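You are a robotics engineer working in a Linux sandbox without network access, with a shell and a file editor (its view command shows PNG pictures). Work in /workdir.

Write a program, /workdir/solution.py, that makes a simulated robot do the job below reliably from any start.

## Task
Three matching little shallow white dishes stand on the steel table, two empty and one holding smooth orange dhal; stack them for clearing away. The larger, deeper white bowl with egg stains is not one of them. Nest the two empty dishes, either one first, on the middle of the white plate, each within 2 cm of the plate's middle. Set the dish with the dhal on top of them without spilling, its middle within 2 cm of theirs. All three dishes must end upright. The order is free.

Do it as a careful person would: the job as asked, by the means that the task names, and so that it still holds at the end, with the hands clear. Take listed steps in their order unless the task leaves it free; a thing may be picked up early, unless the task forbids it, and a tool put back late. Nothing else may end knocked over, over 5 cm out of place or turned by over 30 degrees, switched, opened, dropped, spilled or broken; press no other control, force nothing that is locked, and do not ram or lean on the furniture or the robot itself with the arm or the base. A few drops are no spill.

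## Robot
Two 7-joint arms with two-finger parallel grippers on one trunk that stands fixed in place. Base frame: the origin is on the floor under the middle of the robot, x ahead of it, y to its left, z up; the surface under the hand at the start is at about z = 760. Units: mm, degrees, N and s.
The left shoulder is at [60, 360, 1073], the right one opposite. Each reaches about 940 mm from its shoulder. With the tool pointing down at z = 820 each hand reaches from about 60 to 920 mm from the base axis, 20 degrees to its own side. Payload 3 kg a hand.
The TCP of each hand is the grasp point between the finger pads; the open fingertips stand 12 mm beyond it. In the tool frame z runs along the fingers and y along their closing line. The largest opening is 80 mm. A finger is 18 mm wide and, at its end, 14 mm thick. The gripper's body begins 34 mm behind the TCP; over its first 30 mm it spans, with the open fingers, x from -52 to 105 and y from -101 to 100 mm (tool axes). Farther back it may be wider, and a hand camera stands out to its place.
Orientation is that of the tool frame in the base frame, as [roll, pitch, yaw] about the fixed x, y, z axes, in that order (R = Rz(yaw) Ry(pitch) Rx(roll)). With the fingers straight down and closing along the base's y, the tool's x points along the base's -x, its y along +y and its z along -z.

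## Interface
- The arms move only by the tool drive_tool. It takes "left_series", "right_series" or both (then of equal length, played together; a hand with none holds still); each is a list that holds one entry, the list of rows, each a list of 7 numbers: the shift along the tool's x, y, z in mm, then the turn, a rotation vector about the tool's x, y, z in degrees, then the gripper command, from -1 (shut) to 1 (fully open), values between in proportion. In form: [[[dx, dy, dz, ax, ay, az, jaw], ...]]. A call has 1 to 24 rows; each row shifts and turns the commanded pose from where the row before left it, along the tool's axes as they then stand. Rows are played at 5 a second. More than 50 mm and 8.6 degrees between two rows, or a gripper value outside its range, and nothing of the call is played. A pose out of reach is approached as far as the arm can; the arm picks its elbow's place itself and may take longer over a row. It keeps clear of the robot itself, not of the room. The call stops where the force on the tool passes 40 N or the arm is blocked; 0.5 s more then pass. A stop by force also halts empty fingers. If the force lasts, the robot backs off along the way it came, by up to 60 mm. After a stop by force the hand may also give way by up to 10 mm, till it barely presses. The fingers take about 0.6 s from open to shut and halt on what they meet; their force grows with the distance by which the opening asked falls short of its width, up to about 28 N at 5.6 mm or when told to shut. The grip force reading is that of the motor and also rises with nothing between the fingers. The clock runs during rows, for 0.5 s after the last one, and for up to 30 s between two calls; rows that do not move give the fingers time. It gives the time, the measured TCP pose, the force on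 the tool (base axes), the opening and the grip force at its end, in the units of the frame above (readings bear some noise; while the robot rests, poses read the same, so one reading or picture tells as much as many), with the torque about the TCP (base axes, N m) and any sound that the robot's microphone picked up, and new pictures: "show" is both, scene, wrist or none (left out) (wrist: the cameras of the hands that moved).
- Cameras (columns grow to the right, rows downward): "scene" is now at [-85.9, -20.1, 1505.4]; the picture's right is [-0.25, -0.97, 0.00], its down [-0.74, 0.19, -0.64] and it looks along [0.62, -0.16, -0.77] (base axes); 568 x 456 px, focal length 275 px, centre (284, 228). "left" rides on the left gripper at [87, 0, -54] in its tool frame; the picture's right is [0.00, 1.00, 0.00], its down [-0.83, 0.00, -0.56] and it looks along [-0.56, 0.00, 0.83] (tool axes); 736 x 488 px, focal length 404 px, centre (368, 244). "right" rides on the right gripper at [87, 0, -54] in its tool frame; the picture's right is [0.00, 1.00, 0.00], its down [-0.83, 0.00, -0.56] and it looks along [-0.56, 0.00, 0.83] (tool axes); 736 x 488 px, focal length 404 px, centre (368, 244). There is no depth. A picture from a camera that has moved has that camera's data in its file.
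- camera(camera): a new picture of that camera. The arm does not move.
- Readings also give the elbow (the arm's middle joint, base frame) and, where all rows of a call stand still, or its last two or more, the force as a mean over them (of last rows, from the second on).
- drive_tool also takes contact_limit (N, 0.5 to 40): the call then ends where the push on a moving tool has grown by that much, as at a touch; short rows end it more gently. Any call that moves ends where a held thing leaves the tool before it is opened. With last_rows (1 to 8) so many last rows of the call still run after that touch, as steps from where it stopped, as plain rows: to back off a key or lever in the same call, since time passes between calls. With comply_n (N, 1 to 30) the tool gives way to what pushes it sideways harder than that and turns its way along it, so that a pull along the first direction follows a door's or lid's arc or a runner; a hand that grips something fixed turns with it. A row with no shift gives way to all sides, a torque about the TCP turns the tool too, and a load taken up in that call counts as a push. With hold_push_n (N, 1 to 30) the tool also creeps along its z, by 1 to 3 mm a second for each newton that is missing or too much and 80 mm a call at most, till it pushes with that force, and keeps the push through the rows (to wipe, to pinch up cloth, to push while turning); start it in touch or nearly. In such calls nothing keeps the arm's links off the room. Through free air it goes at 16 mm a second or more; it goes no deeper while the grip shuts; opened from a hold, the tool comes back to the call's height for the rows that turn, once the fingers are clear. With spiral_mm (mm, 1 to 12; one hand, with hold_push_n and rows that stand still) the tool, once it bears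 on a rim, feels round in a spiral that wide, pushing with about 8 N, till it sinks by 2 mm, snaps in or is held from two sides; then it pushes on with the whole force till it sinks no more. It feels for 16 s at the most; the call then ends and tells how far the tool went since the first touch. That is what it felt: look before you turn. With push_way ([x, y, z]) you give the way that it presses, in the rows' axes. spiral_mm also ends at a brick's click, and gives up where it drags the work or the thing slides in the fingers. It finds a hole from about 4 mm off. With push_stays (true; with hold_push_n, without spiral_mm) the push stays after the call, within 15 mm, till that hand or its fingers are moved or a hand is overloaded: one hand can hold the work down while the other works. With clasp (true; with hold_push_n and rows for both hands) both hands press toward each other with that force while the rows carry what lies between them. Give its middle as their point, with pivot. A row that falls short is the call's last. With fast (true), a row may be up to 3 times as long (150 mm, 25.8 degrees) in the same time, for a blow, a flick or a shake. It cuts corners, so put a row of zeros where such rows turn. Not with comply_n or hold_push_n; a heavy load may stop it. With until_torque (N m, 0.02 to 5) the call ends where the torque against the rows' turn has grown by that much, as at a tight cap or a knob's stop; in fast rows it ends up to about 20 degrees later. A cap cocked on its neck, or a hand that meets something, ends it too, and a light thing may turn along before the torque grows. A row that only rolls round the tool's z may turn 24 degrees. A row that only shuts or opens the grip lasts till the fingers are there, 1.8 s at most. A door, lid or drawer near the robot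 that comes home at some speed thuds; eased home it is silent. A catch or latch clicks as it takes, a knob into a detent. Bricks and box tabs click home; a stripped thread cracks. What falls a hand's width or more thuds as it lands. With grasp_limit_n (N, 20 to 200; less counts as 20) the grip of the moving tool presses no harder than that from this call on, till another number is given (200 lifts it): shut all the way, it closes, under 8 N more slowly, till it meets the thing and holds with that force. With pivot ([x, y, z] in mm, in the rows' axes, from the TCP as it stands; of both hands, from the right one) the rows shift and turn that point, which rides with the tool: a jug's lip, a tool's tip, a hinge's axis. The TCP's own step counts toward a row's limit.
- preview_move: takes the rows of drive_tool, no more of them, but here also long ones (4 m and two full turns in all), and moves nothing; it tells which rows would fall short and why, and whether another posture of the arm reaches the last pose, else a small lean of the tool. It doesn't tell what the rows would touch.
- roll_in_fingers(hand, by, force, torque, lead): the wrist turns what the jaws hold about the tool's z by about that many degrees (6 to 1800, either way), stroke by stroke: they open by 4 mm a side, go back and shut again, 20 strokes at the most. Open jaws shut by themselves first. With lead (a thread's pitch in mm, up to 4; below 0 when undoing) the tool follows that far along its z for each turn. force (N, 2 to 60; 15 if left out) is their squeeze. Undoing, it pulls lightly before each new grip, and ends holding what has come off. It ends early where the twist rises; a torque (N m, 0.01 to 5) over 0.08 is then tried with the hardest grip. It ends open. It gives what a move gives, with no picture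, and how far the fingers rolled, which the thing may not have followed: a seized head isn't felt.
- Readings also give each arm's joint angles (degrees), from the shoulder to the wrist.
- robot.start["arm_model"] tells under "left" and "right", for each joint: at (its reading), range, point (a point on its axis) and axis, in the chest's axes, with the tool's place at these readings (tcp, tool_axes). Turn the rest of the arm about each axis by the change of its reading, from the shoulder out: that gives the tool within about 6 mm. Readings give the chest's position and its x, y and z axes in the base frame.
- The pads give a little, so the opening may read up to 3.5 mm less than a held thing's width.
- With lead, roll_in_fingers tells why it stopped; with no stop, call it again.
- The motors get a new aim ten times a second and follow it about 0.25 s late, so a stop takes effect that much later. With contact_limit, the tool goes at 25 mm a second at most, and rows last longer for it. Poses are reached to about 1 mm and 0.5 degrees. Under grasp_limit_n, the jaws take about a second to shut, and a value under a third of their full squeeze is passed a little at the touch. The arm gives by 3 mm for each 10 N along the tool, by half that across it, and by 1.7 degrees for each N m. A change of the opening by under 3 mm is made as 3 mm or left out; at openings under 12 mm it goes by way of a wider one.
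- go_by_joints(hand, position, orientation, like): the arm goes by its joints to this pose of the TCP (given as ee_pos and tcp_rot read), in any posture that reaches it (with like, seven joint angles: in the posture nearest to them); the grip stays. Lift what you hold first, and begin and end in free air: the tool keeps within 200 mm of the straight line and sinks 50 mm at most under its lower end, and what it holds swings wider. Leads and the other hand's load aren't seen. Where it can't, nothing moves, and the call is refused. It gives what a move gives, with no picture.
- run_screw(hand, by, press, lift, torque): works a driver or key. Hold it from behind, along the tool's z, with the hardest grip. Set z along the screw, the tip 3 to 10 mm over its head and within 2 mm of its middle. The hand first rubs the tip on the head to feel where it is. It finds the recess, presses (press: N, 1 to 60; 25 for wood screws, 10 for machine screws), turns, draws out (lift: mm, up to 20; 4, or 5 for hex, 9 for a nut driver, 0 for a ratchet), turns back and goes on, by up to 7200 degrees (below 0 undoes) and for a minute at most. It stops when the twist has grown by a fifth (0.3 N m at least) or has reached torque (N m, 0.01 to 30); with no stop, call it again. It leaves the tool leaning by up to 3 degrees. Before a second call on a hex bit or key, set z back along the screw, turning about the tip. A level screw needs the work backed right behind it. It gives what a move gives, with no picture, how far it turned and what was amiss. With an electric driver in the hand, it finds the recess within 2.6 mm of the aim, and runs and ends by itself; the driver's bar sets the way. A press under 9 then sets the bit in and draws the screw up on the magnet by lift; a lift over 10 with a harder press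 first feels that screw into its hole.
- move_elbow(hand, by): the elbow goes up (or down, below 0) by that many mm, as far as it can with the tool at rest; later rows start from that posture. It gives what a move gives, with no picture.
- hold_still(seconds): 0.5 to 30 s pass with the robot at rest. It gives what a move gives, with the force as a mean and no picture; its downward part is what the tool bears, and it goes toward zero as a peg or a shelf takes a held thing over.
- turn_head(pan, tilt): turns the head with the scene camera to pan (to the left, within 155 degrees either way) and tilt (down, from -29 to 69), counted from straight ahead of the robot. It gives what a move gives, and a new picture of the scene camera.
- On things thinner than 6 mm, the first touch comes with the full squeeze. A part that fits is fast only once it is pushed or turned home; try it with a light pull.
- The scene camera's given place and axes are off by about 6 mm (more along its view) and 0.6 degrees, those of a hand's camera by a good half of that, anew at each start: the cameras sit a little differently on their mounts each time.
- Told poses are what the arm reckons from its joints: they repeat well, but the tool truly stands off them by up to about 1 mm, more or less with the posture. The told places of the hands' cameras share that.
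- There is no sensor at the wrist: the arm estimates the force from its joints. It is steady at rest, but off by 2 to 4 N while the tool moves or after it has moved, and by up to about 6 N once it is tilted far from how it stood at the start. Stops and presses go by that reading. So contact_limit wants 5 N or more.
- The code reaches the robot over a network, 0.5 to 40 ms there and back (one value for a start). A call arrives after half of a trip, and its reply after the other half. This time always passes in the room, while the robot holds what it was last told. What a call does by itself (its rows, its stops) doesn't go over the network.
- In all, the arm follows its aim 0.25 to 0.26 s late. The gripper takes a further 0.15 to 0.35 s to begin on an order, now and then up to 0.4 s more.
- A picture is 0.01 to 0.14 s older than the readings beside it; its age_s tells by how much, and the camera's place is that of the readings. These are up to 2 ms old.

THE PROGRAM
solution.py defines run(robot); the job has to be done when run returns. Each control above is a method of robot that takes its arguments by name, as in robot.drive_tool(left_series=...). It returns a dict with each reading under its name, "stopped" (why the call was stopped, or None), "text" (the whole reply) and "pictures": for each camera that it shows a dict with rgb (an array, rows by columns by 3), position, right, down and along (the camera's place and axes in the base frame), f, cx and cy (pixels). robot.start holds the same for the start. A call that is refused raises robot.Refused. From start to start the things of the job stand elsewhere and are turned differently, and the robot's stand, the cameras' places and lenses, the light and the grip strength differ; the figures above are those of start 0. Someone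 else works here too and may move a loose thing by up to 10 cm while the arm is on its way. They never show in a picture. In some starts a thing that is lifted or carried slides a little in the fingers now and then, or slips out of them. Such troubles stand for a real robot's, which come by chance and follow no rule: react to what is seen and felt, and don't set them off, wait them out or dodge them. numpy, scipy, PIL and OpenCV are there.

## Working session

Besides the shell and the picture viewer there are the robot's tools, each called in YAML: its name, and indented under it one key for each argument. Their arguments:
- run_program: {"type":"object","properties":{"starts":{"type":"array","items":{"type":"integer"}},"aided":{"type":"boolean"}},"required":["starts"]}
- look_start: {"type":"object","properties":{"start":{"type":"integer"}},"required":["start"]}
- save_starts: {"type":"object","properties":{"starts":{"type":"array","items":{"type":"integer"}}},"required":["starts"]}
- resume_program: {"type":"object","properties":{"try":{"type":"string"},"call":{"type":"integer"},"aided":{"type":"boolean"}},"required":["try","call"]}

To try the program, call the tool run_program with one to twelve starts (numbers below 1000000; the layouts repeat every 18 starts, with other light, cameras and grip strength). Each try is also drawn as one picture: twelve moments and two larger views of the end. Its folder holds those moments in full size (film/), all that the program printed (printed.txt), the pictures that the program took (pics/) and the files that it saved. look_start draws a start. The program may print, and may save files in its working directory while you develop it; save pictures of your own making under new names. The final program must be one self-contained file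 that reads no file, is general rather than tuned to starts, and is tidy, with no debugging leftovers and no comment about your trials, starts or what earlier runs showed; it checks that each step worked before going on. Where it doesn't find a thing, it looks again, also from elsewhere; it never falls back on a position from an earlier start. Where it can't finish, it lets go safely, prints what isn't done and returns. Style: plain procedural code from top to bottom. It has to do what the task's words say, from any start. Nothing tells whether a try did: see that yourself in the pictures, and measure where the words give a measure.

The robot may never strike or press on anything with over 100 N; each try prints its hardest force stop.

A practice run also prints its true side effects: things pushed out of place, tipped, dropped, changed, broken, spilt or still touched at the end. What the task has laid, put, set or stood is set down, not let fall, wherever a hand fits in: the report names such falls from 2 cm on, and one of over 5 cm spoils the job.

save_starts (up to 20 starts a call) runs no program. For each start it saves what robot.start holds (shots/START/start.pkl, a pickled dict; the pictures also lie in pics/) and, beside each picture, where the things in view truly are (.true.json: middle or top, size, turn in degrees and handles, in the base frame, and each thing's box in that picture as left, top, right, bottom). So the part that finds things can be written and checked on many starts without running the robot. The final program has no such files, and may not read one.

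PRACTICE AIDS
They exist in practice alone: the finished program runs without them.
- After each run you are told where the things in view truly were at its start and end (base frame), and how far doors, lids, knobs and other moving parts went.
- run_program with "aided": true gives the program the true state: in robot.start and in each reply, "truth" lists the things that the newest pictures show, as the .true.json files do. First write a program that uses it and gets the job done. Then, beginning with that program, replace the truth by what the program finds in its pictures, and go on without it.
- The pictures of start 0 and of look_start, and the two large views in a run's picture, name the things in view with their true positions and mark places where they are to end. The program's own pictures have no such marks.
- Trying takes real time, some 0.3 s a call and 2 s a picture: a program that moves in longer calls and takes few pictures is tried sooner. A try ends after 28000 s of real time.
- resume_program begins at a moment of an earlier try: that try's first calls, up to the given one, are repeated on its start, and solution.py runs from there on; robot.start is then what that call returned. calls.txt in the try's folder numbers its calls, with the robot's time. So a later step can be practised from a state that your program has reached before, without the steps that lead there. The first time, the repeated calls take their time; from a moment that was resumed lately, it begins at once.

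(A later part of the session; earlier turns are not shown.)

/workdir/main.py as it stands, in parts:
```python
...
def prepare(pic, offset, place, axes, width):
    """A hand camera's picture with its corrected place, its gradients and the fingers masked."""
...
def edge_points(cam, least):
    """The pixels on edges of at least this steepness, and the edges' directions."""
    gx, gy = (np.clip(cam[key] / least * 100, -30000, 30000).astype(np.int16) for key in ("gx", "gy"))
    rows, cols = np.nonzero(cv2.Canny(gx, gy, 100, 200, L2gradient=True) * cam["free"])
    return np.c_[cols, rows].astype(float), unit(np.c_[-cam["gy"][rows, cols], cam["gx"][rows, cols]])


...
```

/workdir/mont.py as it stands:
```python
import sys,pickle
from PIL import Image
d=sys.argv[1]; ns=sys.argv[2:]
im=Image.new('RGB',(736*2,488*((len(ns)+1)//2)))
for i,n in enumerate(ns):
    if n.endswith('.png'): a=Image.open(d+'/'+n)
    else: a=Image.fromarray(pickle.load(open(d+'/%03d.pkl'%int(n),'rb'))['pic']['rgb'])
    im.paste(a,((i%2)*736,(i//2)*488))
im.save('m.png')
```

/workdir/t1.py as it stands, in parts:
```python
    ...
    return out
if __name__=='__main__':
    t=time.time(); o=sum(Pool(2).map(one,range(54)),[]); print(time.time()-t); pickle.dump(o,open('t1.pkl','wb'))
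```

run_program:
  starts: [0,8,9]

```text
start 0: the program ran to its end; ended at 213 s after 153 calls; force stops 0; side effects: none; picture: runs/012_start0/film.png
truly, at the start (base frame, mm): dhal dish middle [843.0, 167.0, 778.0], turned -19.0 degrees; used plate middle [720.0, 0.0, 770.0], turned -91.0 degrees; dhal dish middle [542.0, 96.0, 778.0], turned 122.0 degrees; dhal dish middle [644.0, -267.0, 778.0], turned 105.0 degrees; dough crumb middle [670.0, 315.0, 761.0], turned -90.0 degrees; egg middle [504.0, 512.0, 856.0], turned 1.0 degrees; egg middle [562.0, 544.0, 820.0], turned 135.0 degrees; egg middle [533.0, 571.0, 840.0], turned -20.0 degrees; egg middle [627.0, 519.0, 786.0], turned -135.0 degrees; steel basin middle [603.0, 561.0, 822.0], turned -90.0 degrees; egg middle [678.0, 510.0, 785.0], turned 119.0 degrees; egg middle [603.0, 564.0, 786.0], turned 80.0 degrees; oil brush middle [750.0, -345.0, 766.0], turned -78.0 degrees; egg middle [658.0, 551.0, 785.0], turned 64.0 degrees; blue paper slip middle [786.0, 435.0, 760.0], its own corners [[779.0, 465.0, 760.0], [768.0, 409.0, 760.0], [793.0, 405.0, 760.0], [804.0, 461.0, 760.0]], 100% lying open; egg middle [565.0, 609.0, 820.0], turned -18.0 degrees
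truly, at the end (base frame, mm): dhal dish middle [720.0, -1.0, 804.0], turned -4.0 degrees; used plate middle [720.0, 0.0, 770.0], turned -91.0 degrees; dhal dish middle [720.0, -1.0, 784.0], turned 103.0 degrees; dhal dish middle [720.0, -1.0, 824.0], turned 92.0 degrees; egg middle [504.0, 512.0, 856.0], turned 1.0 degrees; egg middle [524.0, 493.0, 820.0], turned -7.0 degrees; egg middle [533.0, 571.0, 840.0], turned -20.0 degrees; egg middle [562.0, 544.0, 820.0], turned 135.0 degrees; egg middle [522.0, 633.0, 826.0], turned 90.0 degrees; egg middle [565.0, 609.0, 820.0], turned -18.0 degrees; steel turner middle [550.0, -600.0, 770.0], turned -90.0 degrees; egg middle [599.0, 481.0, 785.0], turned 173.0 degrees; steel basin middle [603.0, 561.0, 822.0], turned -90.0 degrees; egg middle [558.0, 659.0, 827.0], turned 163.0 degrees; egg middle [603.0, 564.0, 786.0], turned 80.0 degrees; egg middle [627.0, 519.0, 786.0], turned -135.0 degrees
1.00'] cpu1.5
plan ({'hand': 'right', 'angle': 240, 'facing': 1, 'lean': 14.0, 'yaw': 165}, 9.9, [44, 44, 32, 32]) [720.3  -2.1 801. ] cpu0.3
Looking again: the dish is no longer where it was
t81.9 #17 close [720.  -2.] P ['[720.3  -2.1 781. ]/1 m1.00 s1.00'] D [] cpu1.8
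t91.8 #19 close [592.  63.] P ['[718.   -1.1 781.3]/0 m1.00 s0.94'] D ['[590.7 119.9 794.7]/1 m1.00 s1.00'] cpu1.6
t96.5 #21 close [591. 120.] P ['[718.   -0.6 781.5]/0 m1.00 s0.89'] D ['[590.4 120.1 794.9]/0 m1.00 s1.00'] cpu1.6
plan ({'hand': 'left', 'angle': 90, 'facing': 1, 'lean': 14.0, 'yaw': 0}, 8.8, [16, 16, 32, 32]) [720.3  -2.1 801. ] cpu0.2
  #24 hold [588.4 123.3 811.2]/1 depth 15.9 w2.8
  #26 hold [614.6  96.9 810.7]/0 depth 15.5 w2.8
  #28 hold [647.4  65.3 820.7]/1 depth 7.8 w2.5
  #29 hold [719.7  -0.6 829.7]/1 depth 11.2 w2.5
  seat [718.7   0.  780.5]/0 m1.00 s0.48 expected [720.3  -2.1 801. ]
  set True [ 1.4 -0.2  1.1] F [-1.6, 1.2, 1.4] stopped in row 6 (le
t128.8 #31 close [720.  -2.] P ['[720.4  -2.3 781.3]/1 m0.99 s1.00'] D ['[721.4  -2.9 801.3]/1 m1.00 s1.00'] cpu1.8
t139.5 #33 close [848. 166.] P ['[718.7   0.4 781.1]/0 m1.00 s0.53'] D ['[842.2 166.2 795.2]/1 m1.00 s1.00'] cpu1.9
plan ({'hand': 'left', 'angle': 195, 'facing': -1, 'lean': 14.0, 'yaw': 300}, 10.8, [16, 16, 52, 52]) [721.4  -2.9 821. ] cpu0.2
  #36 hold [842.3 165.4 810.2]/1 depth 14.1 w3.8
  #38 hold [804.7 116.3 811.3]/0 depth 15.5 w3.8
  #40 hold [780.9  79.7 848.2]/0 depth 15.0 w3.8
  #41 hold [722.2  -2.9 847.1]/0 depth 14.6 w3.8
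  seat [719.4  -0.9 800.6]/0 m0.98 s0.51 expected [721.4  -2.9 821. ]
  set True [ 0.9 -1.  -0.2] F [-0.7, -0.5, 3.1] None
t172.9 #43 close [720.  -2.] P ['[720.3  -2.  780.5]/1 m0.96 s1.00'] D ['[720.9  -2.3 820.9]/0 m0.99 s1.00'] cpu1.5
t178.1 #45 close [ 644. -270.] P [] D ['[ 644.5 -268.9  795.4]/1 m1.00 s1.00 dhal'] cpu1.5
plan ({'hand': 'right', 'angle': 180, 'facing': 1, 'lean': 14.0, 'yaw': 75}, 2.3, [16, 16, 71, 71]) [720.9  -2.3 841. ] cpu0.2
  #48 hold [ 645.4 -269.   812.4]/1 depth 15.9 w4.5
  #50 hold [ 680.8 -141.8  810.2]/1 depth 14.9 w4.5
  #52 hold [ 692.3 -100.3  867.4]/1 depth 16.4 w4.5
  #53 hold [722.3  -2.4 865.9]/1 depth 14.8 w4.5
  seat [721.   -2.2 820.3]/0 m0.89 s0.49 expected [720.9  -2.3 841. ]
  set True [0.3 0.6 0.7] F [-1.7, 0.1, 2.3] stopped in row 6 (ri
t206.2 #55 close [720.  -2.] P ['[720.2  -2.1 781. ]/1 m1.00 s0.76'] D ['[722.5  -1.7 837.7]/3 m0.96 s1.00 dhal'] cpu1.9
Done: the three dishes are stacked on the plate, the dhal on top.

start 8: the program ran to its end; ended at 190 s after 137 calls; force stops 0; side effects: none; picture: runs/012_start8/film.png
truly, at the start (base frame, mm): dhal dish middle [548.0, 865.0, 778.0], turned -119.0 degrees; used plate middle [642.0, 502.0, 770.0], turned -52.0 degrees; dhal dish middle [329.0, 446.0, 778.0], turned 7.0 degrees; dhal dish middle [600.0, 260.0, 778.0], turned -130.0 degrees; steel turner middle [848.0, 0.0, 770.0], turned -45.0 degrees; oil brush middle [810.0, 322.0, 766.0], turned -33.0 degrees
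truly, at the end (base frame, mm): dhal dish middle [636.0, 500.0, 804.0], turned -114.0 degrees; used plate middle [642.0, 502.0, 770.0], turned -52.0 degrees; dhal dish middle [637.0, 497.0, 784.0], turned 39.0 degrees; dhal dish middle [638.0, 502.0, 824.0], turned -132.0 degrees

#15 wide ['D[642. 500.]0.97', 'P[642. 500.]0.95', 'D[599. 258.]0.99']
#16 wide ['D[642. 500.]0.97', 'P[642. 500.]0.95', 'P[543. 252.]0.57', 'D[600. 262.]1.00']
#17 wide ['D[642. 500.]0.97', 'P[642. 500.]0.95', 'P[543. 252.]0.57', 'D[600. 262.]1.00']
#18 wide ['D[642. 500.]0.97', 'P[642. 500.]0.95', 'P[543. 252.]0.57', 'D[600. 262.]1.00']
#19 wide ['P[543. 252.]0.57', 'P[640. 500.]1.00', 'D[600. 258.]0.97', 'D[645. 503.]0.89']
#20 wide ['P[543. 252.]0.57', 'P[640. 500.]1.00', 'D[600. 258.]0.97', 'D[645. 503.]0.89']
#21 wide ['P[543. 252.]0.57', 'P[642. 499.]1.00', 'D[549. 862.]1.00', 'D[600. 256.]1.00', 'D[645. 499.]0.84']
t94.3 #23 close [549. 862.] P [] D ['[549.2 863.2 794. ]/2 m0.97 s1.00'] cpu2.0
plan ({'hand': 'left', 'angle': 225, 'facing': -1, 'lean': 14.0, 'yaw': 315}, 2.6, [44, 44, 51, 51]) [642.2 500.2 821. ] cpu0.2
Looking again: the dish is no longer where it was
t107.4 #26 close [642. 500.] P ['[641.9 499.8 780.8]/0 m0.96 s1.00'] D ['[642.2 499.7 800.2]/1 m0.98 s1.00'] cpu2.1
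t113.8 #28 close [549. 863.] P [] D ['[639.5 865.3 794.6]/4 m0.90 s1.00'] cpu2.3
t119.5 #30 close [639. 865.] P [] D ['[640.1 865.1 793.7]/2 m1.00 s1.00'] cpu2.2
plan ({'hand': 'left', 'angle': 180, 'facing': -1, 'lean': 14.0, 'yaw': 285}, 4.9, [44, 44, 51, 51]) [642.2 499.7 821. ] cpu0.2
  #33 hold [638.6 864.9 838.8]/1 depth 12.7 w3.6
  #35 hold [643.9 644.1 839.7]/1 depth 12.1 w3.5
  #37 hold [642.  601.6 845.9]/0 depth 11.9 w3.5
  #38 hold [643.1 498.9 845.8]/0 depth 10.9 w3.5
  seat [641.8 500.4 800.7]/0 m0.92 s0.50 expected [642.2 499.7 821. ]
  set True [ 0.1  0.6 -2. ] F [-0.8, -0.6, 0.0] None
t152.6 #40 close [642. 500.] P ['[641.9 499.9 780.3]/0 m0.93 s1.00'] D ['[638.8 501.  818.9]/3 m0.94 s1.00'] cpu2.0
t158.5 #42 close [600. 256.] P ['[639.9 499.1 781.3]/1 m0.92 s0.47'] D ['[601.2 258.5 791. ]/2 m0.89 s1.00 dhal'] cpu1.6
plan ({'hand': 'left', 'angle': 240, 'facing': -1, 'lean': 14.0, 'yaw': 330}, 5.9, [44, 44, 71, 71]) [638.8 501.  841. ] cpu0.2
  #45 hold [601.3 258.9 841.9]/0 depth 14.0 w2.9
  #47 hold [615.9 357.6 839.3]/0 depth 14.1 w2.9
  #49 hold [624.1 400.5 867.2]/0 depth 14.0 w2.9
  #50 hold [639.2 500.2 866.5]/0 depth 13.8 w2.9
  seat [638.8 501.9 820. ]/1 m0.81 s0.49 expected [638.8 501.  841. ]
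  set True [ 0.5  0.6 -1. ] F [0.7, 0.6, -0.2] stopped in row 6 (le
t185.3 #52 close [642. 500.] P ['[642.2 500.4 779.6]/1 m0.94 s0.75'] D ['[638.7 500.7 839.5]/2 m0.91 s1.00 dhal'] cpu2.2
Done: the three dishes are stacked on the plate, the dhal on top.

start 9: the program ran to its end; ended at 141 s after 103 calls; force stops 0; side effects: none; picture: runs/012_start9/film.png
truly, at the start (base frame, mm): dhal dish middle [887.0, 109.0, 778.0], turned 46.0 degrees; used plate middle [794.0, -75.0, 770.0], turned -84.0 degrees; dhal dish middle [591.0, 81.0, 778.0], turned 133.0 degrees; dhal dish middle [589.0, -425.0, 778.0], turned -91.0 degrees; egg middle [554.0, 462.0, 856.0], turned 1.0 degrees; egg middle [574.0, 443.0, 820.0], turned -7.0 degrees; dough crumb middle [720.0, 265.0, 761.0], turned -90.0 degrees; egg middle [584.0, 520.0, 840.0], turned -20.0 degrees; egg middle [612.0, 494.0, 820.0], turned 135.0 degrees; egg middle [691.0, 419.0, 785.0], turned 87.0 degrees; egg middle [629.0, 472.0, 785.0], turned 149.0 degrees; steel basin middle [654.0, 511.0, 822.0], turned -90.0 degrees; egg middle [677.0, 469.0, 786.0], turned -135.0 degrees; egg middle [615.0, 559.0, 820.0], turned -18.0 degrees; egg middle [653.0, 514.0, 786.0], turned 80.0 degrees; egg middle [728.0, 460.0, 785.0], turned 119.0 degrees
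truly, at the end (base frame, mm): dhal dish middle [793.0, -76.0, 804.0], turned 48.0 degrees; used plate middle [794.0, -75.0, 770.0], turned -84.0 degrees; dhal dish middle [795.0, -75.0, 784.0], turned 161.0 degrees; dhal dish middle [792.0, -76.0, 824.0], turned -91.0 degrees; egg middle [554.0, 462.0, 856.0], turned 1.0 degrees; egg middle [584.0, 520.0, 840.0], turned -20.0 degrees; egg middle [572.0, 583.0, 826.0], turned 90.0 degrees; egg middle [612.0, 494.0, 820.0], turned 135.0 degrees; egg middle [615.0, 559.0, 820.0], turned -18.0 degrees; egg middle [609.0, 609.0, 827.0], turned 163.0 degrees; steel basin middle [654.0, 511.0, 822.0], turned -90.0 degrees; egg middle [649.0, 431.0, 785.0], turned 173.0 degrees; steel turner middle [600.0, -650.0, 770.0], turned -90.0 degrees; egg middle [661.0, 579.0, 822.0], turned 93.0 degrees; egg middle [653.0, 514.0, 786.0], turned 80.0 degrees; egg middle [660.0, 620.0, 838.0], turned -32.0 degrees
#0 wide ['P[793. -76.]1.00', 'P[735. 502.]0.56', 'D[590.  82.]0.91', 'D[885. 110.]0.82']
#0 wide ['P[735. 502.]0.56', 'D[590.  82.]0.91', 'D[885. 110.]0.82', 'P[789. -73.]1.00', 'D[ 588. -425.]1.00']
t7.2 #2 close [789. -73.] P ['[791.7 -76.  778.9]/1 m0.96 s1.00'] D [] cpu1.9
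t17.5 #4 close [590.  82.] P ['[792.7 -74.8 780.6]/0 m1.00 s0.47'] D ['[590.8  81.3 794.1]/1 m0.99 s1.00'] cpu1.5
plan ({'hand': 'right', 'angle': 180, 'facing': 1, 'lean': 14.0, 'yaw': 105}, 6.3, [16, 16, 32, 32]) [791.7 -76.  801. ] cpu0.2
  #7 hold [589.8  80.5 811.8]/0 depth 15.8 w4.3
  #9 hold [676.5  11.9 811.4]/0 depth 16.0 w4.3
  #11 hold [712.4 -12.1 828.4]/0 depth 15.9 w4.3
  #12 hold [792.  -75.7 827.3]/0 depth 15.8 w4.3
  seat [792.9 -75.7 780. ]/1 m1.00 s0.49 expected [791.7 -76.  801. ]
  set True [ 0.6 -0.3  0.2] F [-1.5, -1.4, 4.1] None
t51.5 #14 close [792. -76.] P ['[791.4 -76.4 779. ]/1 m0.99 s1.00'] D ['[792.  -77.  799.3]/1 m1.00 s1.00'] cpu2.8
t63.0 #16 close [885. 110.] P ['[792.8 -72.8 780.8]/1 m1.00 s0.80'] D ['[887.1 109.3 794.2]/1 m0.89 s1.00'] cpu2.0
plan ({'hand': 'left', 'angle': 165, 'facing': -1, 'lean': 14.0, 'yaw': 255}, 18.3, [16, 16, 50, 50]) [792. -77. 821.] cpu0.1
  #19 hold [883.5 113.7 811.3]/1 depth 14.1 w3.0
  #21 hold [857.9  52.6 811.3]/1 depth 13.1 w3.0
  #23 hold [840.1  12.5 845.2]/1 depth 13.5 w3.0
  #24 hold [792.1 -77.6 845.6]/1 depth 13.0 w3.0
  seat [793.6 -75.2 800.4]/0 m0.91 s0.49 expected [792. -77. 821.]
  set True [-0.3  0.1 -0.7] F [0.8, 0.8, 2.7] None
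t98.7 #26 close [791. -76.] P ['[791.6 -76.4 779.4]/1 m0.98 s1.00'] D ['[791.9 -76.6 818.1]/1 m0.95 s1.00'] cpu2.3
t105.3 #28 close [ 588. -425.] P [] D ['[ 587.7 -425.4  794.2]/1 m1.00 s1.00 dhal'] cpu2.3
plan ({'hand': 'right', 'angle': 240, 'facing': -1, 'lean': 14.0, 'yaw': 330}, 3.8, [16, 16, 69, 69]) [791.9 -76.6 841. ] cpu0.2
  #31 hold [ 587.9 -426.   811.5]/1 depth 15.1 w4.3
  #33 hold [ 720.  -202.5  812.1]/0 depth 15.1 w4.3
  #35 hold [ 741.  -165.5  864.5]/0 depth 14.9 w4.3
  #36 hold [790.8 -76.3 863.9]/0 depth 15.5 w4.3
  seat [791.2 -76.1 819.9]/0 m0.89 s0.46 expected [791.9 -76.6 841. ]
  set True [-0.2  0.5 -0.6] F [0.2, -0.7, 4.7] None
t135.0 #38 close [792. -76.] P ['[791.6 -76.3 779.3]/1 m1.00 s0.76'] D ['[792.6 -75.1 835.5]/3 m0.96 s1.00 dhal'] cpu2.4
Done: the three dishes are stacked on the plate, the dhal on top.
```

```bash
cd /workdir && head -30 runs/012_start0/printed.txt; echo; head -32 runs/012_start8/printed.txt
```

```text
#0 wide ['P[717.  -1.]1.00', 'D[541.  95.]0.98', 'D[842. 166.]0.92', 'D[688.  22.]0.73']
#0 wide ['D[688.  22.]0.73', 'P[722.  -2.]1.00', 'D[ 644. -270.]0.99', 'D[848. 166.]0.98', 'D[544.  97.]0.97']
t6.9 #2 close [722.  -2.] P ['[720.4  -2.1 781.3]/1 m1.00 s1.00'] D [] cpu1.6
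t17.3 #4 close [544.  97.] P ['[718.1  -1.3 781.3]/0 m1.00 s0.77'] D ['[541.2  95.4 795. ]/1 m1.00 s1.00'] cpu1.7
plan ({'hand': 'left', 'angle': 105, 'facing': -1, 'lean': 14.0, 'yaw': 180}, 8.7, [16, 16, 32, 32]) [720.4  -2.1 801. ] cpu0.3
  #7 hold [538.8  96.5 809.7]/2 depth 12.2 w3.2
  #9 hold [592.7  65.9 799.4]/6 depth 4.1 w3.0
Looking again: the dish slid in the fingers
  set True [1.3 1.1 0.3] F [-3.7, 1.0, -1.8] stopped in row 6 (le
t51.0 #11 close [720.  -2.] P ['[720.3  -2.1 780.9]/1 m1.00 s1.00'] D [] cpu2.2
t62.0 #13 close [594.  67.] P ['[718.2  -1.1 781.5]/0 m1.00 s0.90'] D ['[591.9  63.3 794.9]/0 m1.00 s1.00'] cpu1.5
plan ({'hand': 'right', 'angle': 240, 'facing': 1, 'lean': 14.0, 'yaw': 165}, 9.9, [44, 44, 32, 32]) [720.3  -2.1 801. ] cpu0.3
Looking again: the dish is no longer where it was
t81.9 #17 close [720.  -2.] P ['[720.3  -2.1 781. ]/1 m1.00 s1.00'] D [] cpu1.8
t91.8 #19 close [592.  63.] P ['[718.   -1.1 781.3]/0 m1.00 s0.94'] D ['[590.7 119.9 794.7]/1 m1.00 s1.00'] cpu1.6
t96.5 #21 close [591. 120.] P ['[718.   -0.6 781.5]/0 m1.00 s0.89'] D ['[590.4 120.1 794.9]/0 m1.00 s1.00'] cpu1.6
plan ({'hand': 'left', 'angle': 90, 'facing': 1, 'lean': 14.0, 'yaw': 0}, 8.8, [16, 16, 32, 32]) [720.3  -2.1 801. ] cpu0.2
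  #24 hold [588.4 123.3 811.2]/1 depth 15.9 w2.8
  #26 hold [614.6  96.9 810.7]/0 depth 15.5 w2.8
  #28 hold [647.4  65.3 820.7]/1 depth 7.8 w2.5
  #29 hold [719.7  -0.6 829.7]/1 depth 11.2 w2.5
  seat [718.7   0.  780.5]/0 m1.00 s0.48 expected [720.3  -2.1 801. ]
  set True [ 1.4 -0.2  1.1] F [-1.6, 1.2, 1.4] stopped in row 6 (le
t128.8 #31 close [720.  -2.] P ['[720.4  -2.3 781.3]/1 m0.99 s1.00'] D ['[721.4  -2.9 801.3]/1 m1.00 s1.00'] cpu1.8
t139.5 #33 close [848. 166.] P ['[718.7   0.4 781.1]/0 m1.00 s0.53'] D ['[842.2 166.2 795.2]/1 m1.00 s1.00'] cpu1.9
plan ({'hand': 'left', 'angle': 195, 'facing': -1, 'lean': 14.0, 'yaw': 300}, 10.8, [16, 16, 52, 52]) [721.4  -2.9 821. ] cpu0.2
  #36 hold [842.3 165.4 810.2]/1 depth 14.1 w3.8
  #38 hold [804.7 116.3 811.3]/0 depth 15.5 w3.8
  #40 hold [780.9  79.7 848.2]/0 depth 15.0 w3.8
  #41 hold [722.2  -2.9 847.1]/0 depth 14.6 w3.8

#0 wide ['P[641. 499.]1.00', 'D[329. 444.]1.00', 'D[601. 256.]0.97']
#0 wide ['P[641. 499.]1.00', 'D[329. 444.]1.00', 'D[601. 262.]0.99']
t8.4 #2 close [641. 499.] P ['[641.9 500.  780.6]/0 m0.96 s1.00'] D [] cpu1.6
t17.7 #4 close [329. 444.] P [] D ['[329.1 444.8 794.5]/1 m1.00 s1.00'] cpu1.8
plan ({'hand': 'left', 'angle': 30, 'facing': 1, 'lean': 14.0, 'yaw': 345}, 16.8, [44, 44, 32, 32]) [641.9 500.  801. ] cpu0.3
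  #7 hold [328.9 446.2 840.6]/1 depth 15.0 w4.3
  #9 hold [498.5 474.4 838.4]/0 depth 14.5 w4.3
  #11 hold [542.  482.7 827. ]/1 depth 14.3 w4.3
  #12 hold [641.9 499.6 828.6]/1 depth 15.4 w4.3
  seat [641.4 501.9 780.1]/1 m0.98 s0.49 expected [641.9 500.  801. ]
  set True [ 0.  -0.5  0.7] F [-0.4, -0.1, 1.6] stopped in row 6 (le
t49.0 #14 close [642. 500.] P ['[641.7 500.3 780.4]/0 m0.95 s1.00'] D ['[642.2 500.2 799.8]/1 m0.97 s1.00'] cpu2.4
#15 wide ['D[642. 500.]0.97', 'P[642. 500.]0.95', 'D[599. 258.]0.99']
#16 wide ['D[642. 500.]0.97', 'P[642. 500.]0.95', 'P[543. 252.]0.57', 'D[600. 262.]1.00']
#17 wide ['D[642. 500.]0.97', 'P[642. 500.]0.95', 'P[543. 252.]0.57', 'D[600. 262.]1.00']
#18 wide ['D[642. 500.]0.97', 'P[642. 500.]0.95', 'P[543. 252.]0.57', 'D[600. 262.]1.00']
#19 wide ['P[543. 252.]0.57', 'P[640. 500.]1.00', 'D[600. 258.]0.97', 'D[645. 503.]0.89']
#20 wide ['P[543. 252.]0.57', 'P[640. 500.]1.00', 'D[600. 258.]0.97', 'D[645. 503.]0.89']
#21 wide ['P[543. 252.]0.57', 'P[642. 499.]1.00', 'D[549. 862.]1.00', 'D[600. 256.]1.00', 'D[645. 499.]0.84']
t94.3 #23 close [549. 862.] P [] D ['[549.2 863.2 794. ]/2 m0.97 s1.00'] cpu2.0
plan ({'hand': 'left', 'angle': 225, 'facing': -1, 'lean': 14.0, 'yaw': 315}, 2.6, [44, 44, 51, 51]) [642.2 500.2 821. ] cpu0.2
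Looking again: the dish is no longer where it was
t107.4 #26 close [642. 500.] P ['[641.9 499.8 780.8]/0 m0.96 s1.00'] D ['[642.2 499.7 800.2]/1 m0.98 s1.00'] cpu2.1
t113.8 #28 close [549. 863.] P [] D ['[639.5 865.3 794.6]/4 m0.90 s1.00'] cpu2.3
t119.5 #30 close [639. 865.] P [] D ['[640.1 865.1 793.7]/2 m1.00 s1.00'] cpu2.2
plan ({'hand': 'left', 'angle': 180, 'facing': -1, 'lean': 14.0, 'yaw': 285}, 4.9, [44, 44, 51, 51]) [642.2 499.7 821. ] cpu0.2
  #33 hold [638.6 864.9 838.8]/1 depth 12.7 w3.6
  #35 hold [643.9 644.1 839.7]/1 depth 12.1 w3.5
  #37 hold [642.  601.6 845.9]/0 depth 11.9 w3.5
  #38 hold [643.1 498.9 845.8]/0 depth 10.9 w3.5
  seat [641.8 500.4 800.7]/0 m0.92 s0.50 expected [642.2 499.7 821. ]
  set True [ 0.1  0.6 -2. ] F [-0.8, -0.6, 0.0] None
```

View /workdir/runs/012_start0/film.png

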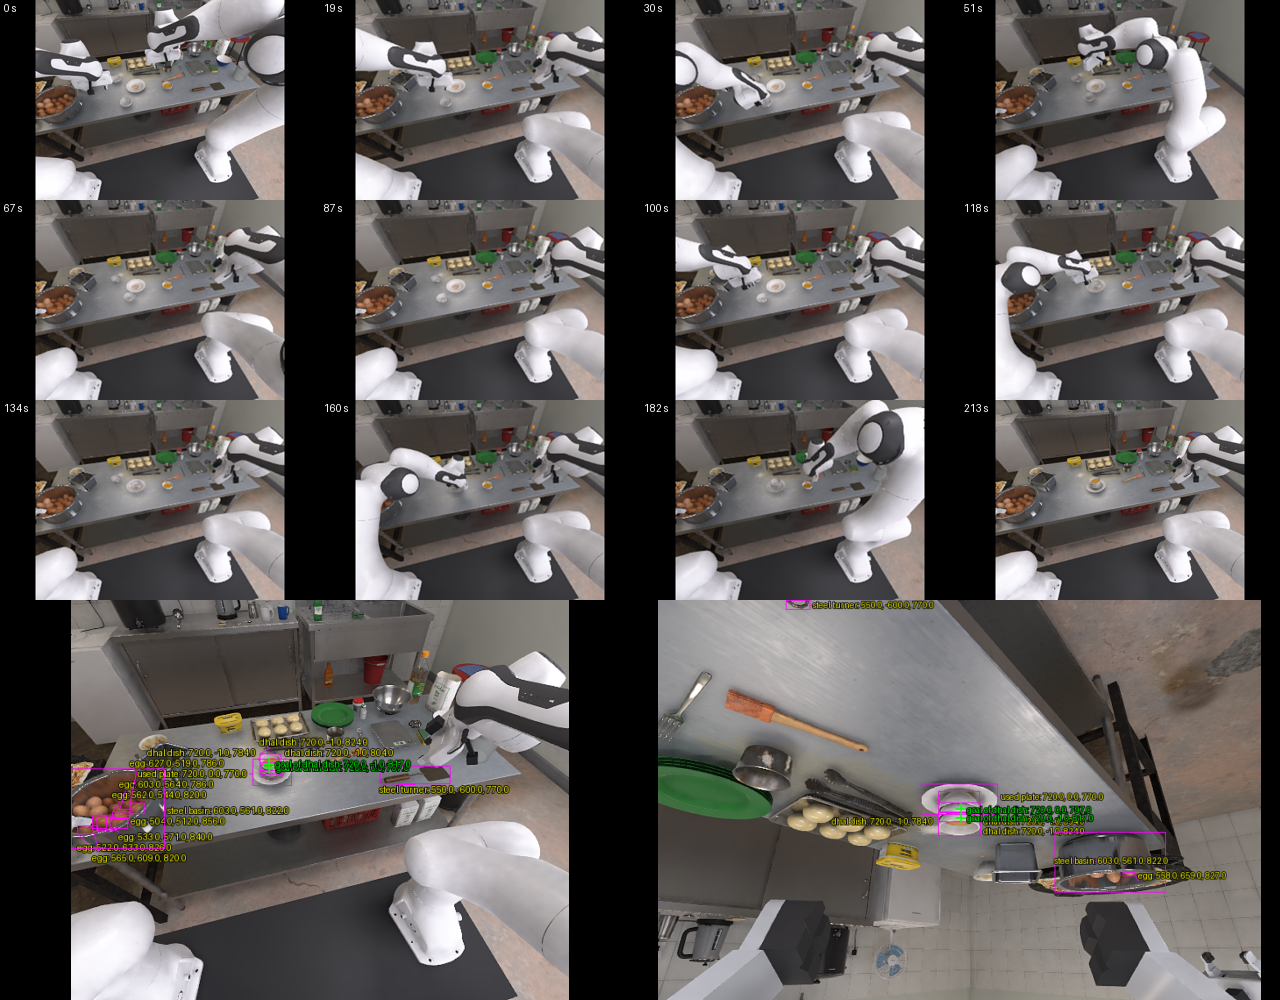

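```bash
cd /workdir && python3 mont.py runs/012_start8 3 4 22 23 24 41 && cp m.png m1.png && python3 mont.py runs/012_start0 12 13 14 15
```

```text
(no output)
```

View /workdir/m1.png

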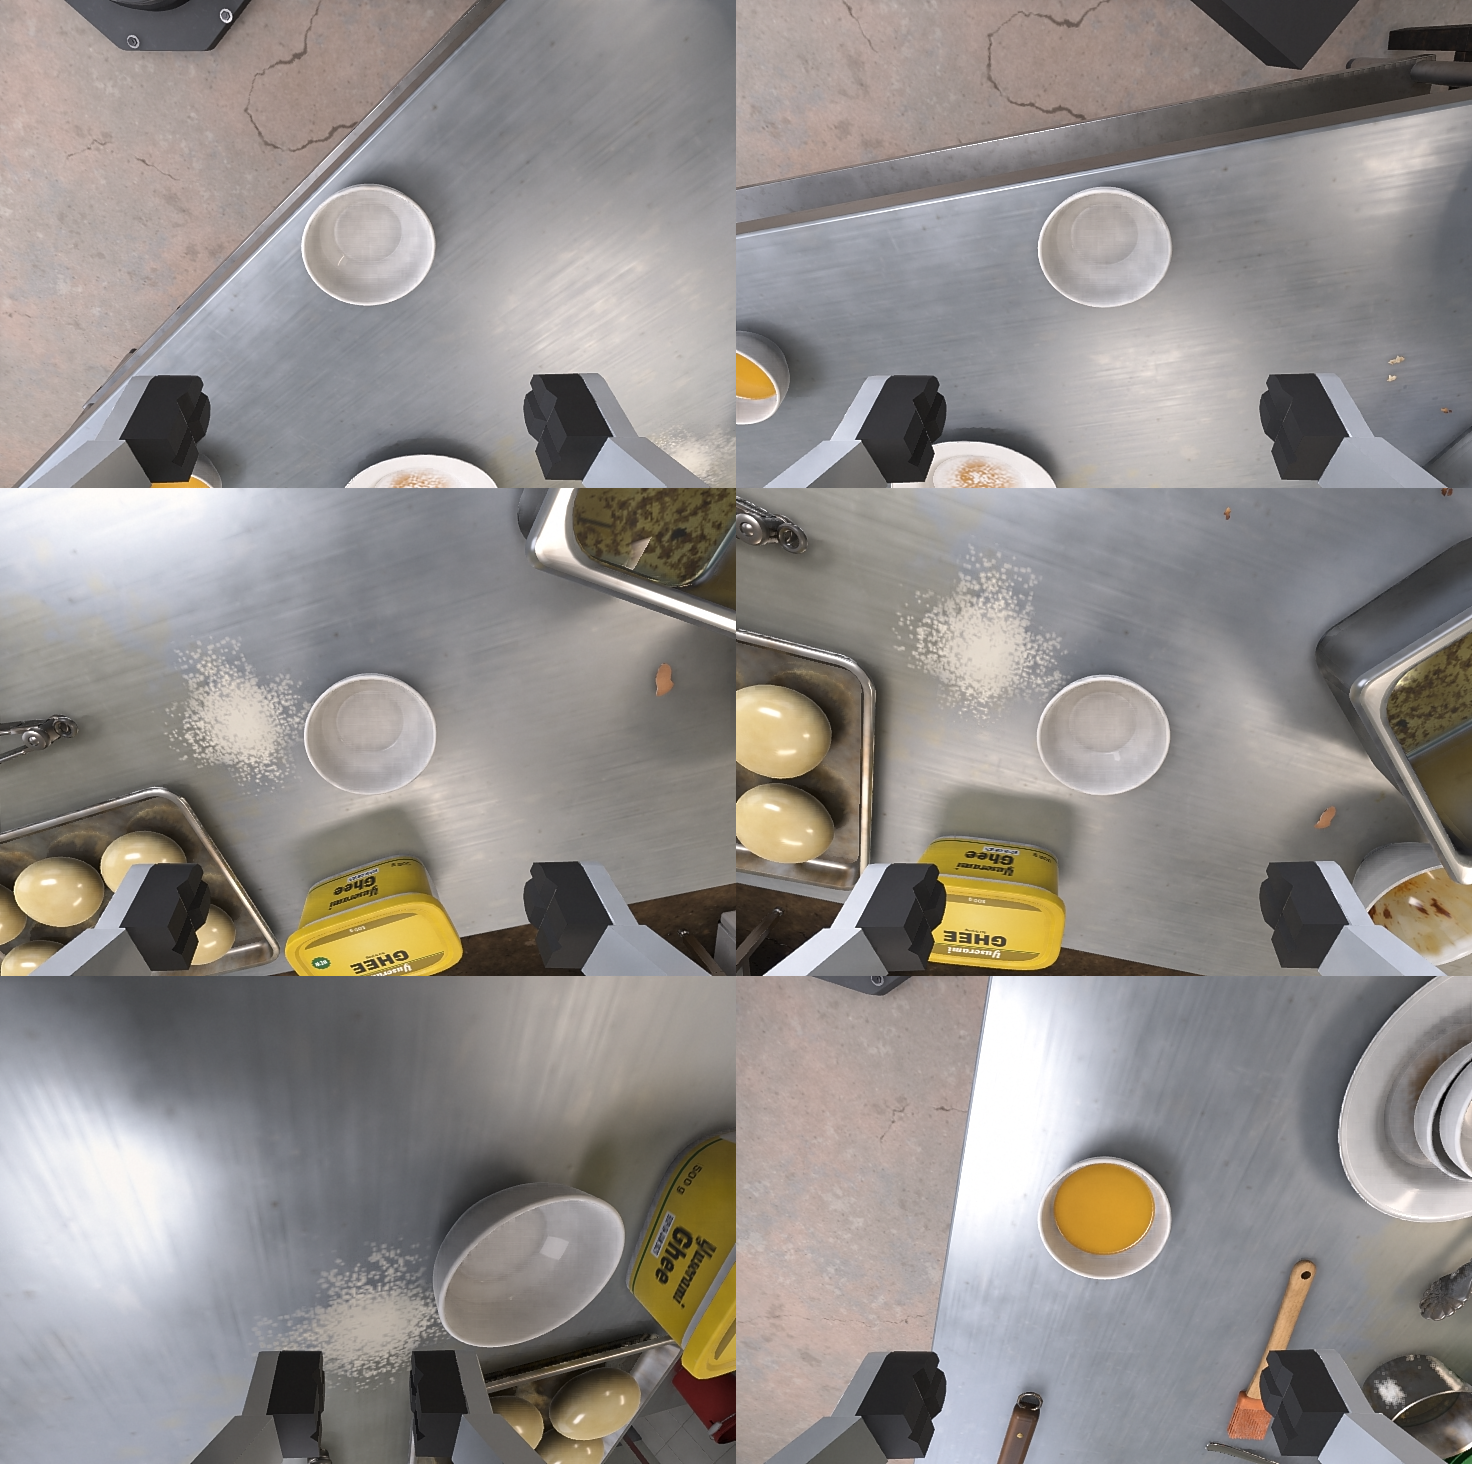

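View /workdir/m.png

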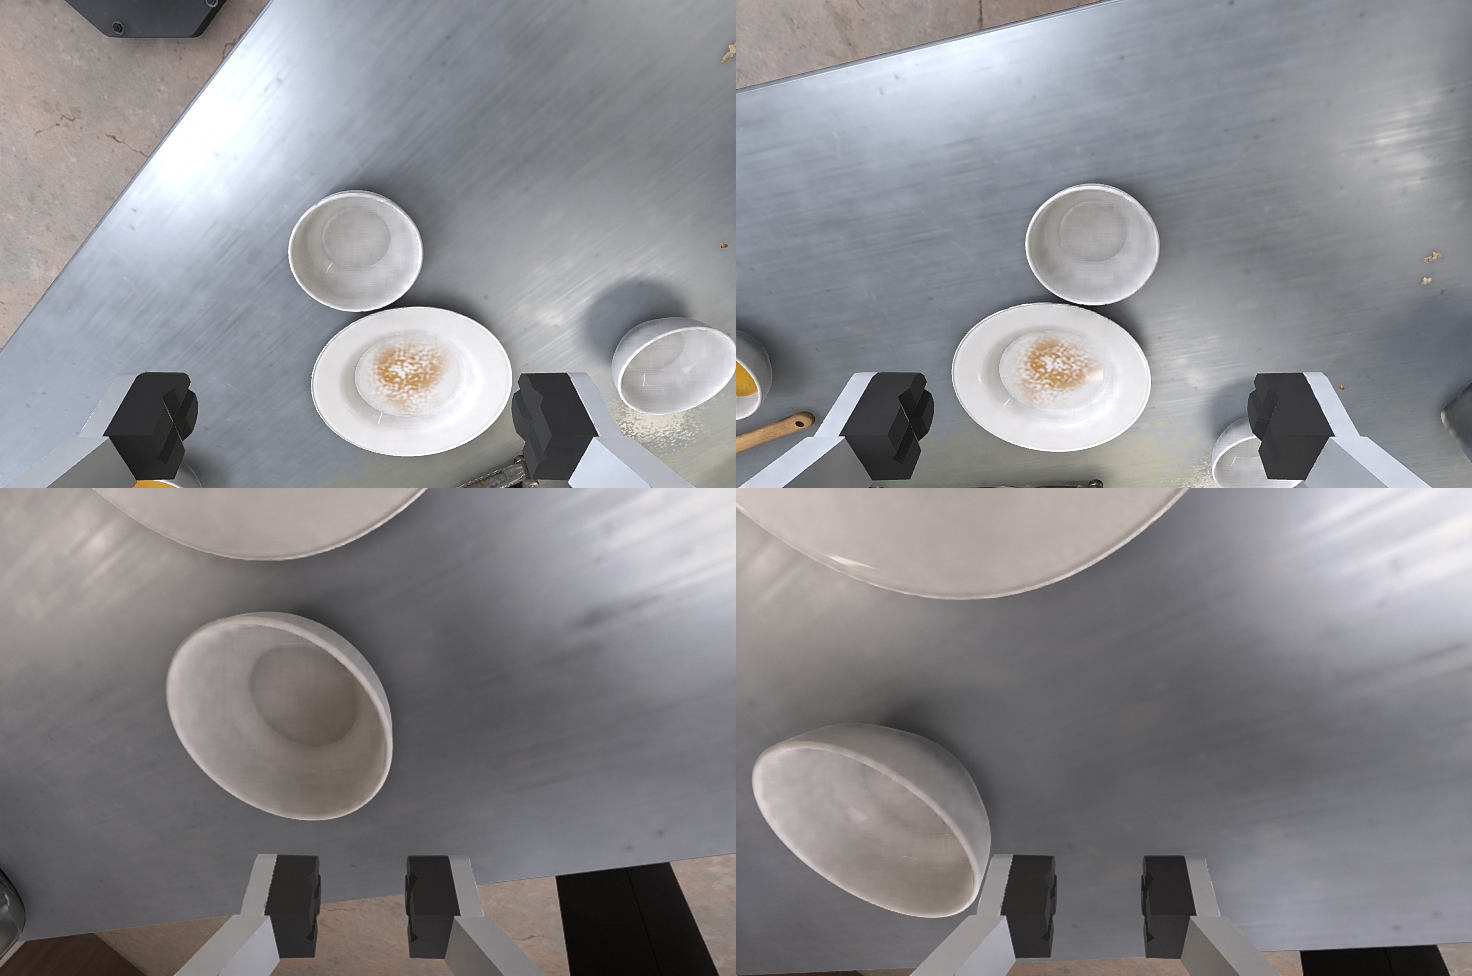

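```bash
cd /workdir && cat > tc.py <<'E'
import sys,pickle,numpy as np,cv2
from main import *
def load(d,n):
    p=pickle.load(open(f'{d}/{n:03d}.pkl','rb'))
    return prepare(p['pic'],np.zeros(3),*p['pose'],p['width'])
if __name__=='__main__':
  d=sys.argv[1]; ims=[]
  for n in map(int,sys.argv[2:]):
    cam=load(d,n)
    im=cam['rgb'].copy(); im[cam['free']==0]//=2
    px=edge_points(cam,0.035)[0].astype(int)
    im[px[:,1],px[:,0]]=[255,0,0]
    ims.append(im)
  if len(ims)%2: ims.append(ims[0]*0)
  cv2.imwrite('m.png',np.vstack([np.hstack(ims[i:i+2]) for i in range(0,len(ims),2)])[...,::-1])
E
python3 tc.py runs/012_start8 1 2 39 40 41 42
```

```text
(no output)
```

View /workdir/m.png

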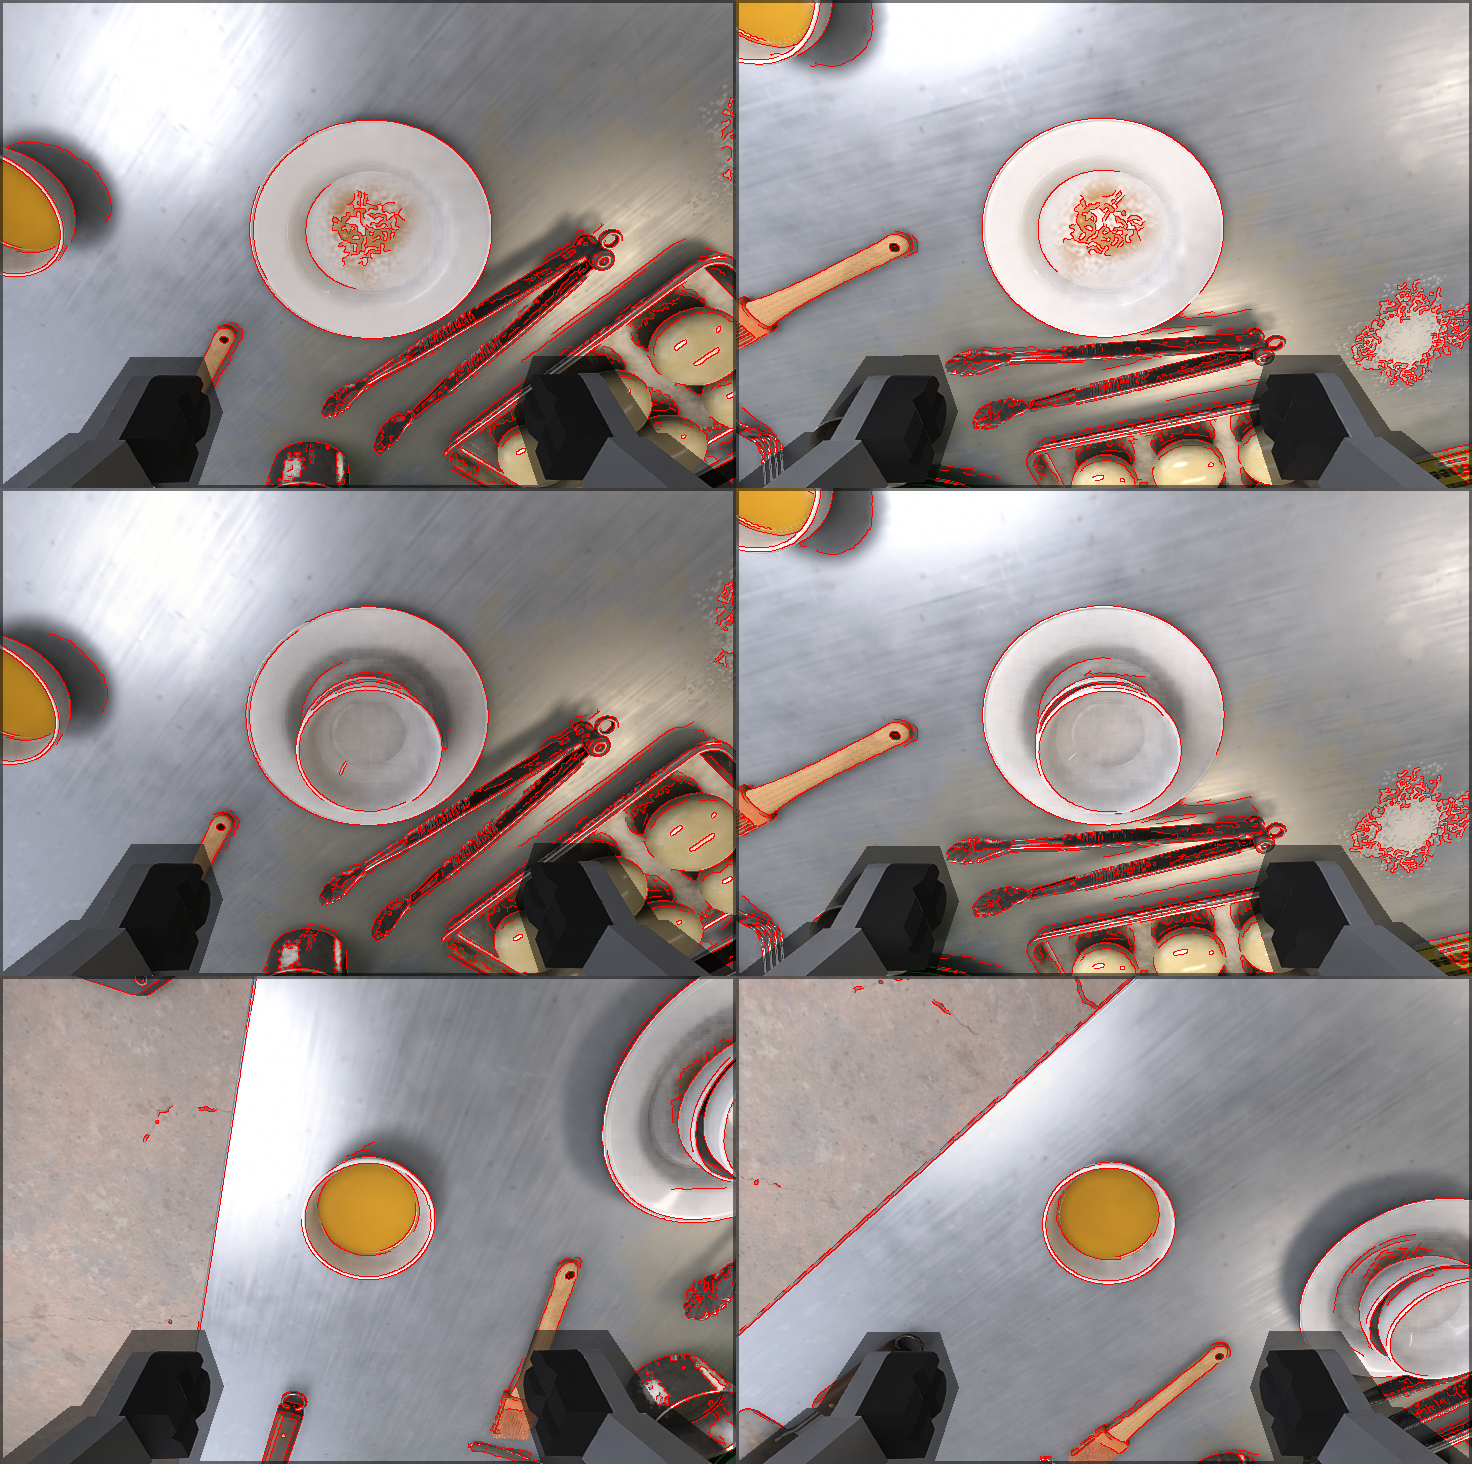

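```bash
cd /workdir && cat > tc2.py <<'E'
import sys,pickle,numpy as np,cv2
from tc import *
ims=[]
for a in sys.argv[1:]:
    d,n=a.split(':'); cam=load('runs/'+d,int(n))
    im=cam['rgb'].copy(); im[cam['free']==0]//=2
    l=cv2.GaussianBlur(np.log(cam['rgb'].min(axis=2).astype(np.float32)+10),(0,0),1.6)
    g=np.hypot(*np.gradient(l))*cam['free']
    im[g>0.05]=[0,255,255]; im[g>0.07]=[0,0,255]; im[g>0.09]=[255,0,0]
    ims.append(im)
cv2.imwrite('m.png',np.vstack([np.hstack(ims[i:i+2]) for i in range(0,len(ims),2)])[...,::-1])
E
python3 tc2.py 012_start8:2 012_start8:23 012_start0:44 012_start0:33 012_start9:15 012_start9:27
```

```text
(no output)
```

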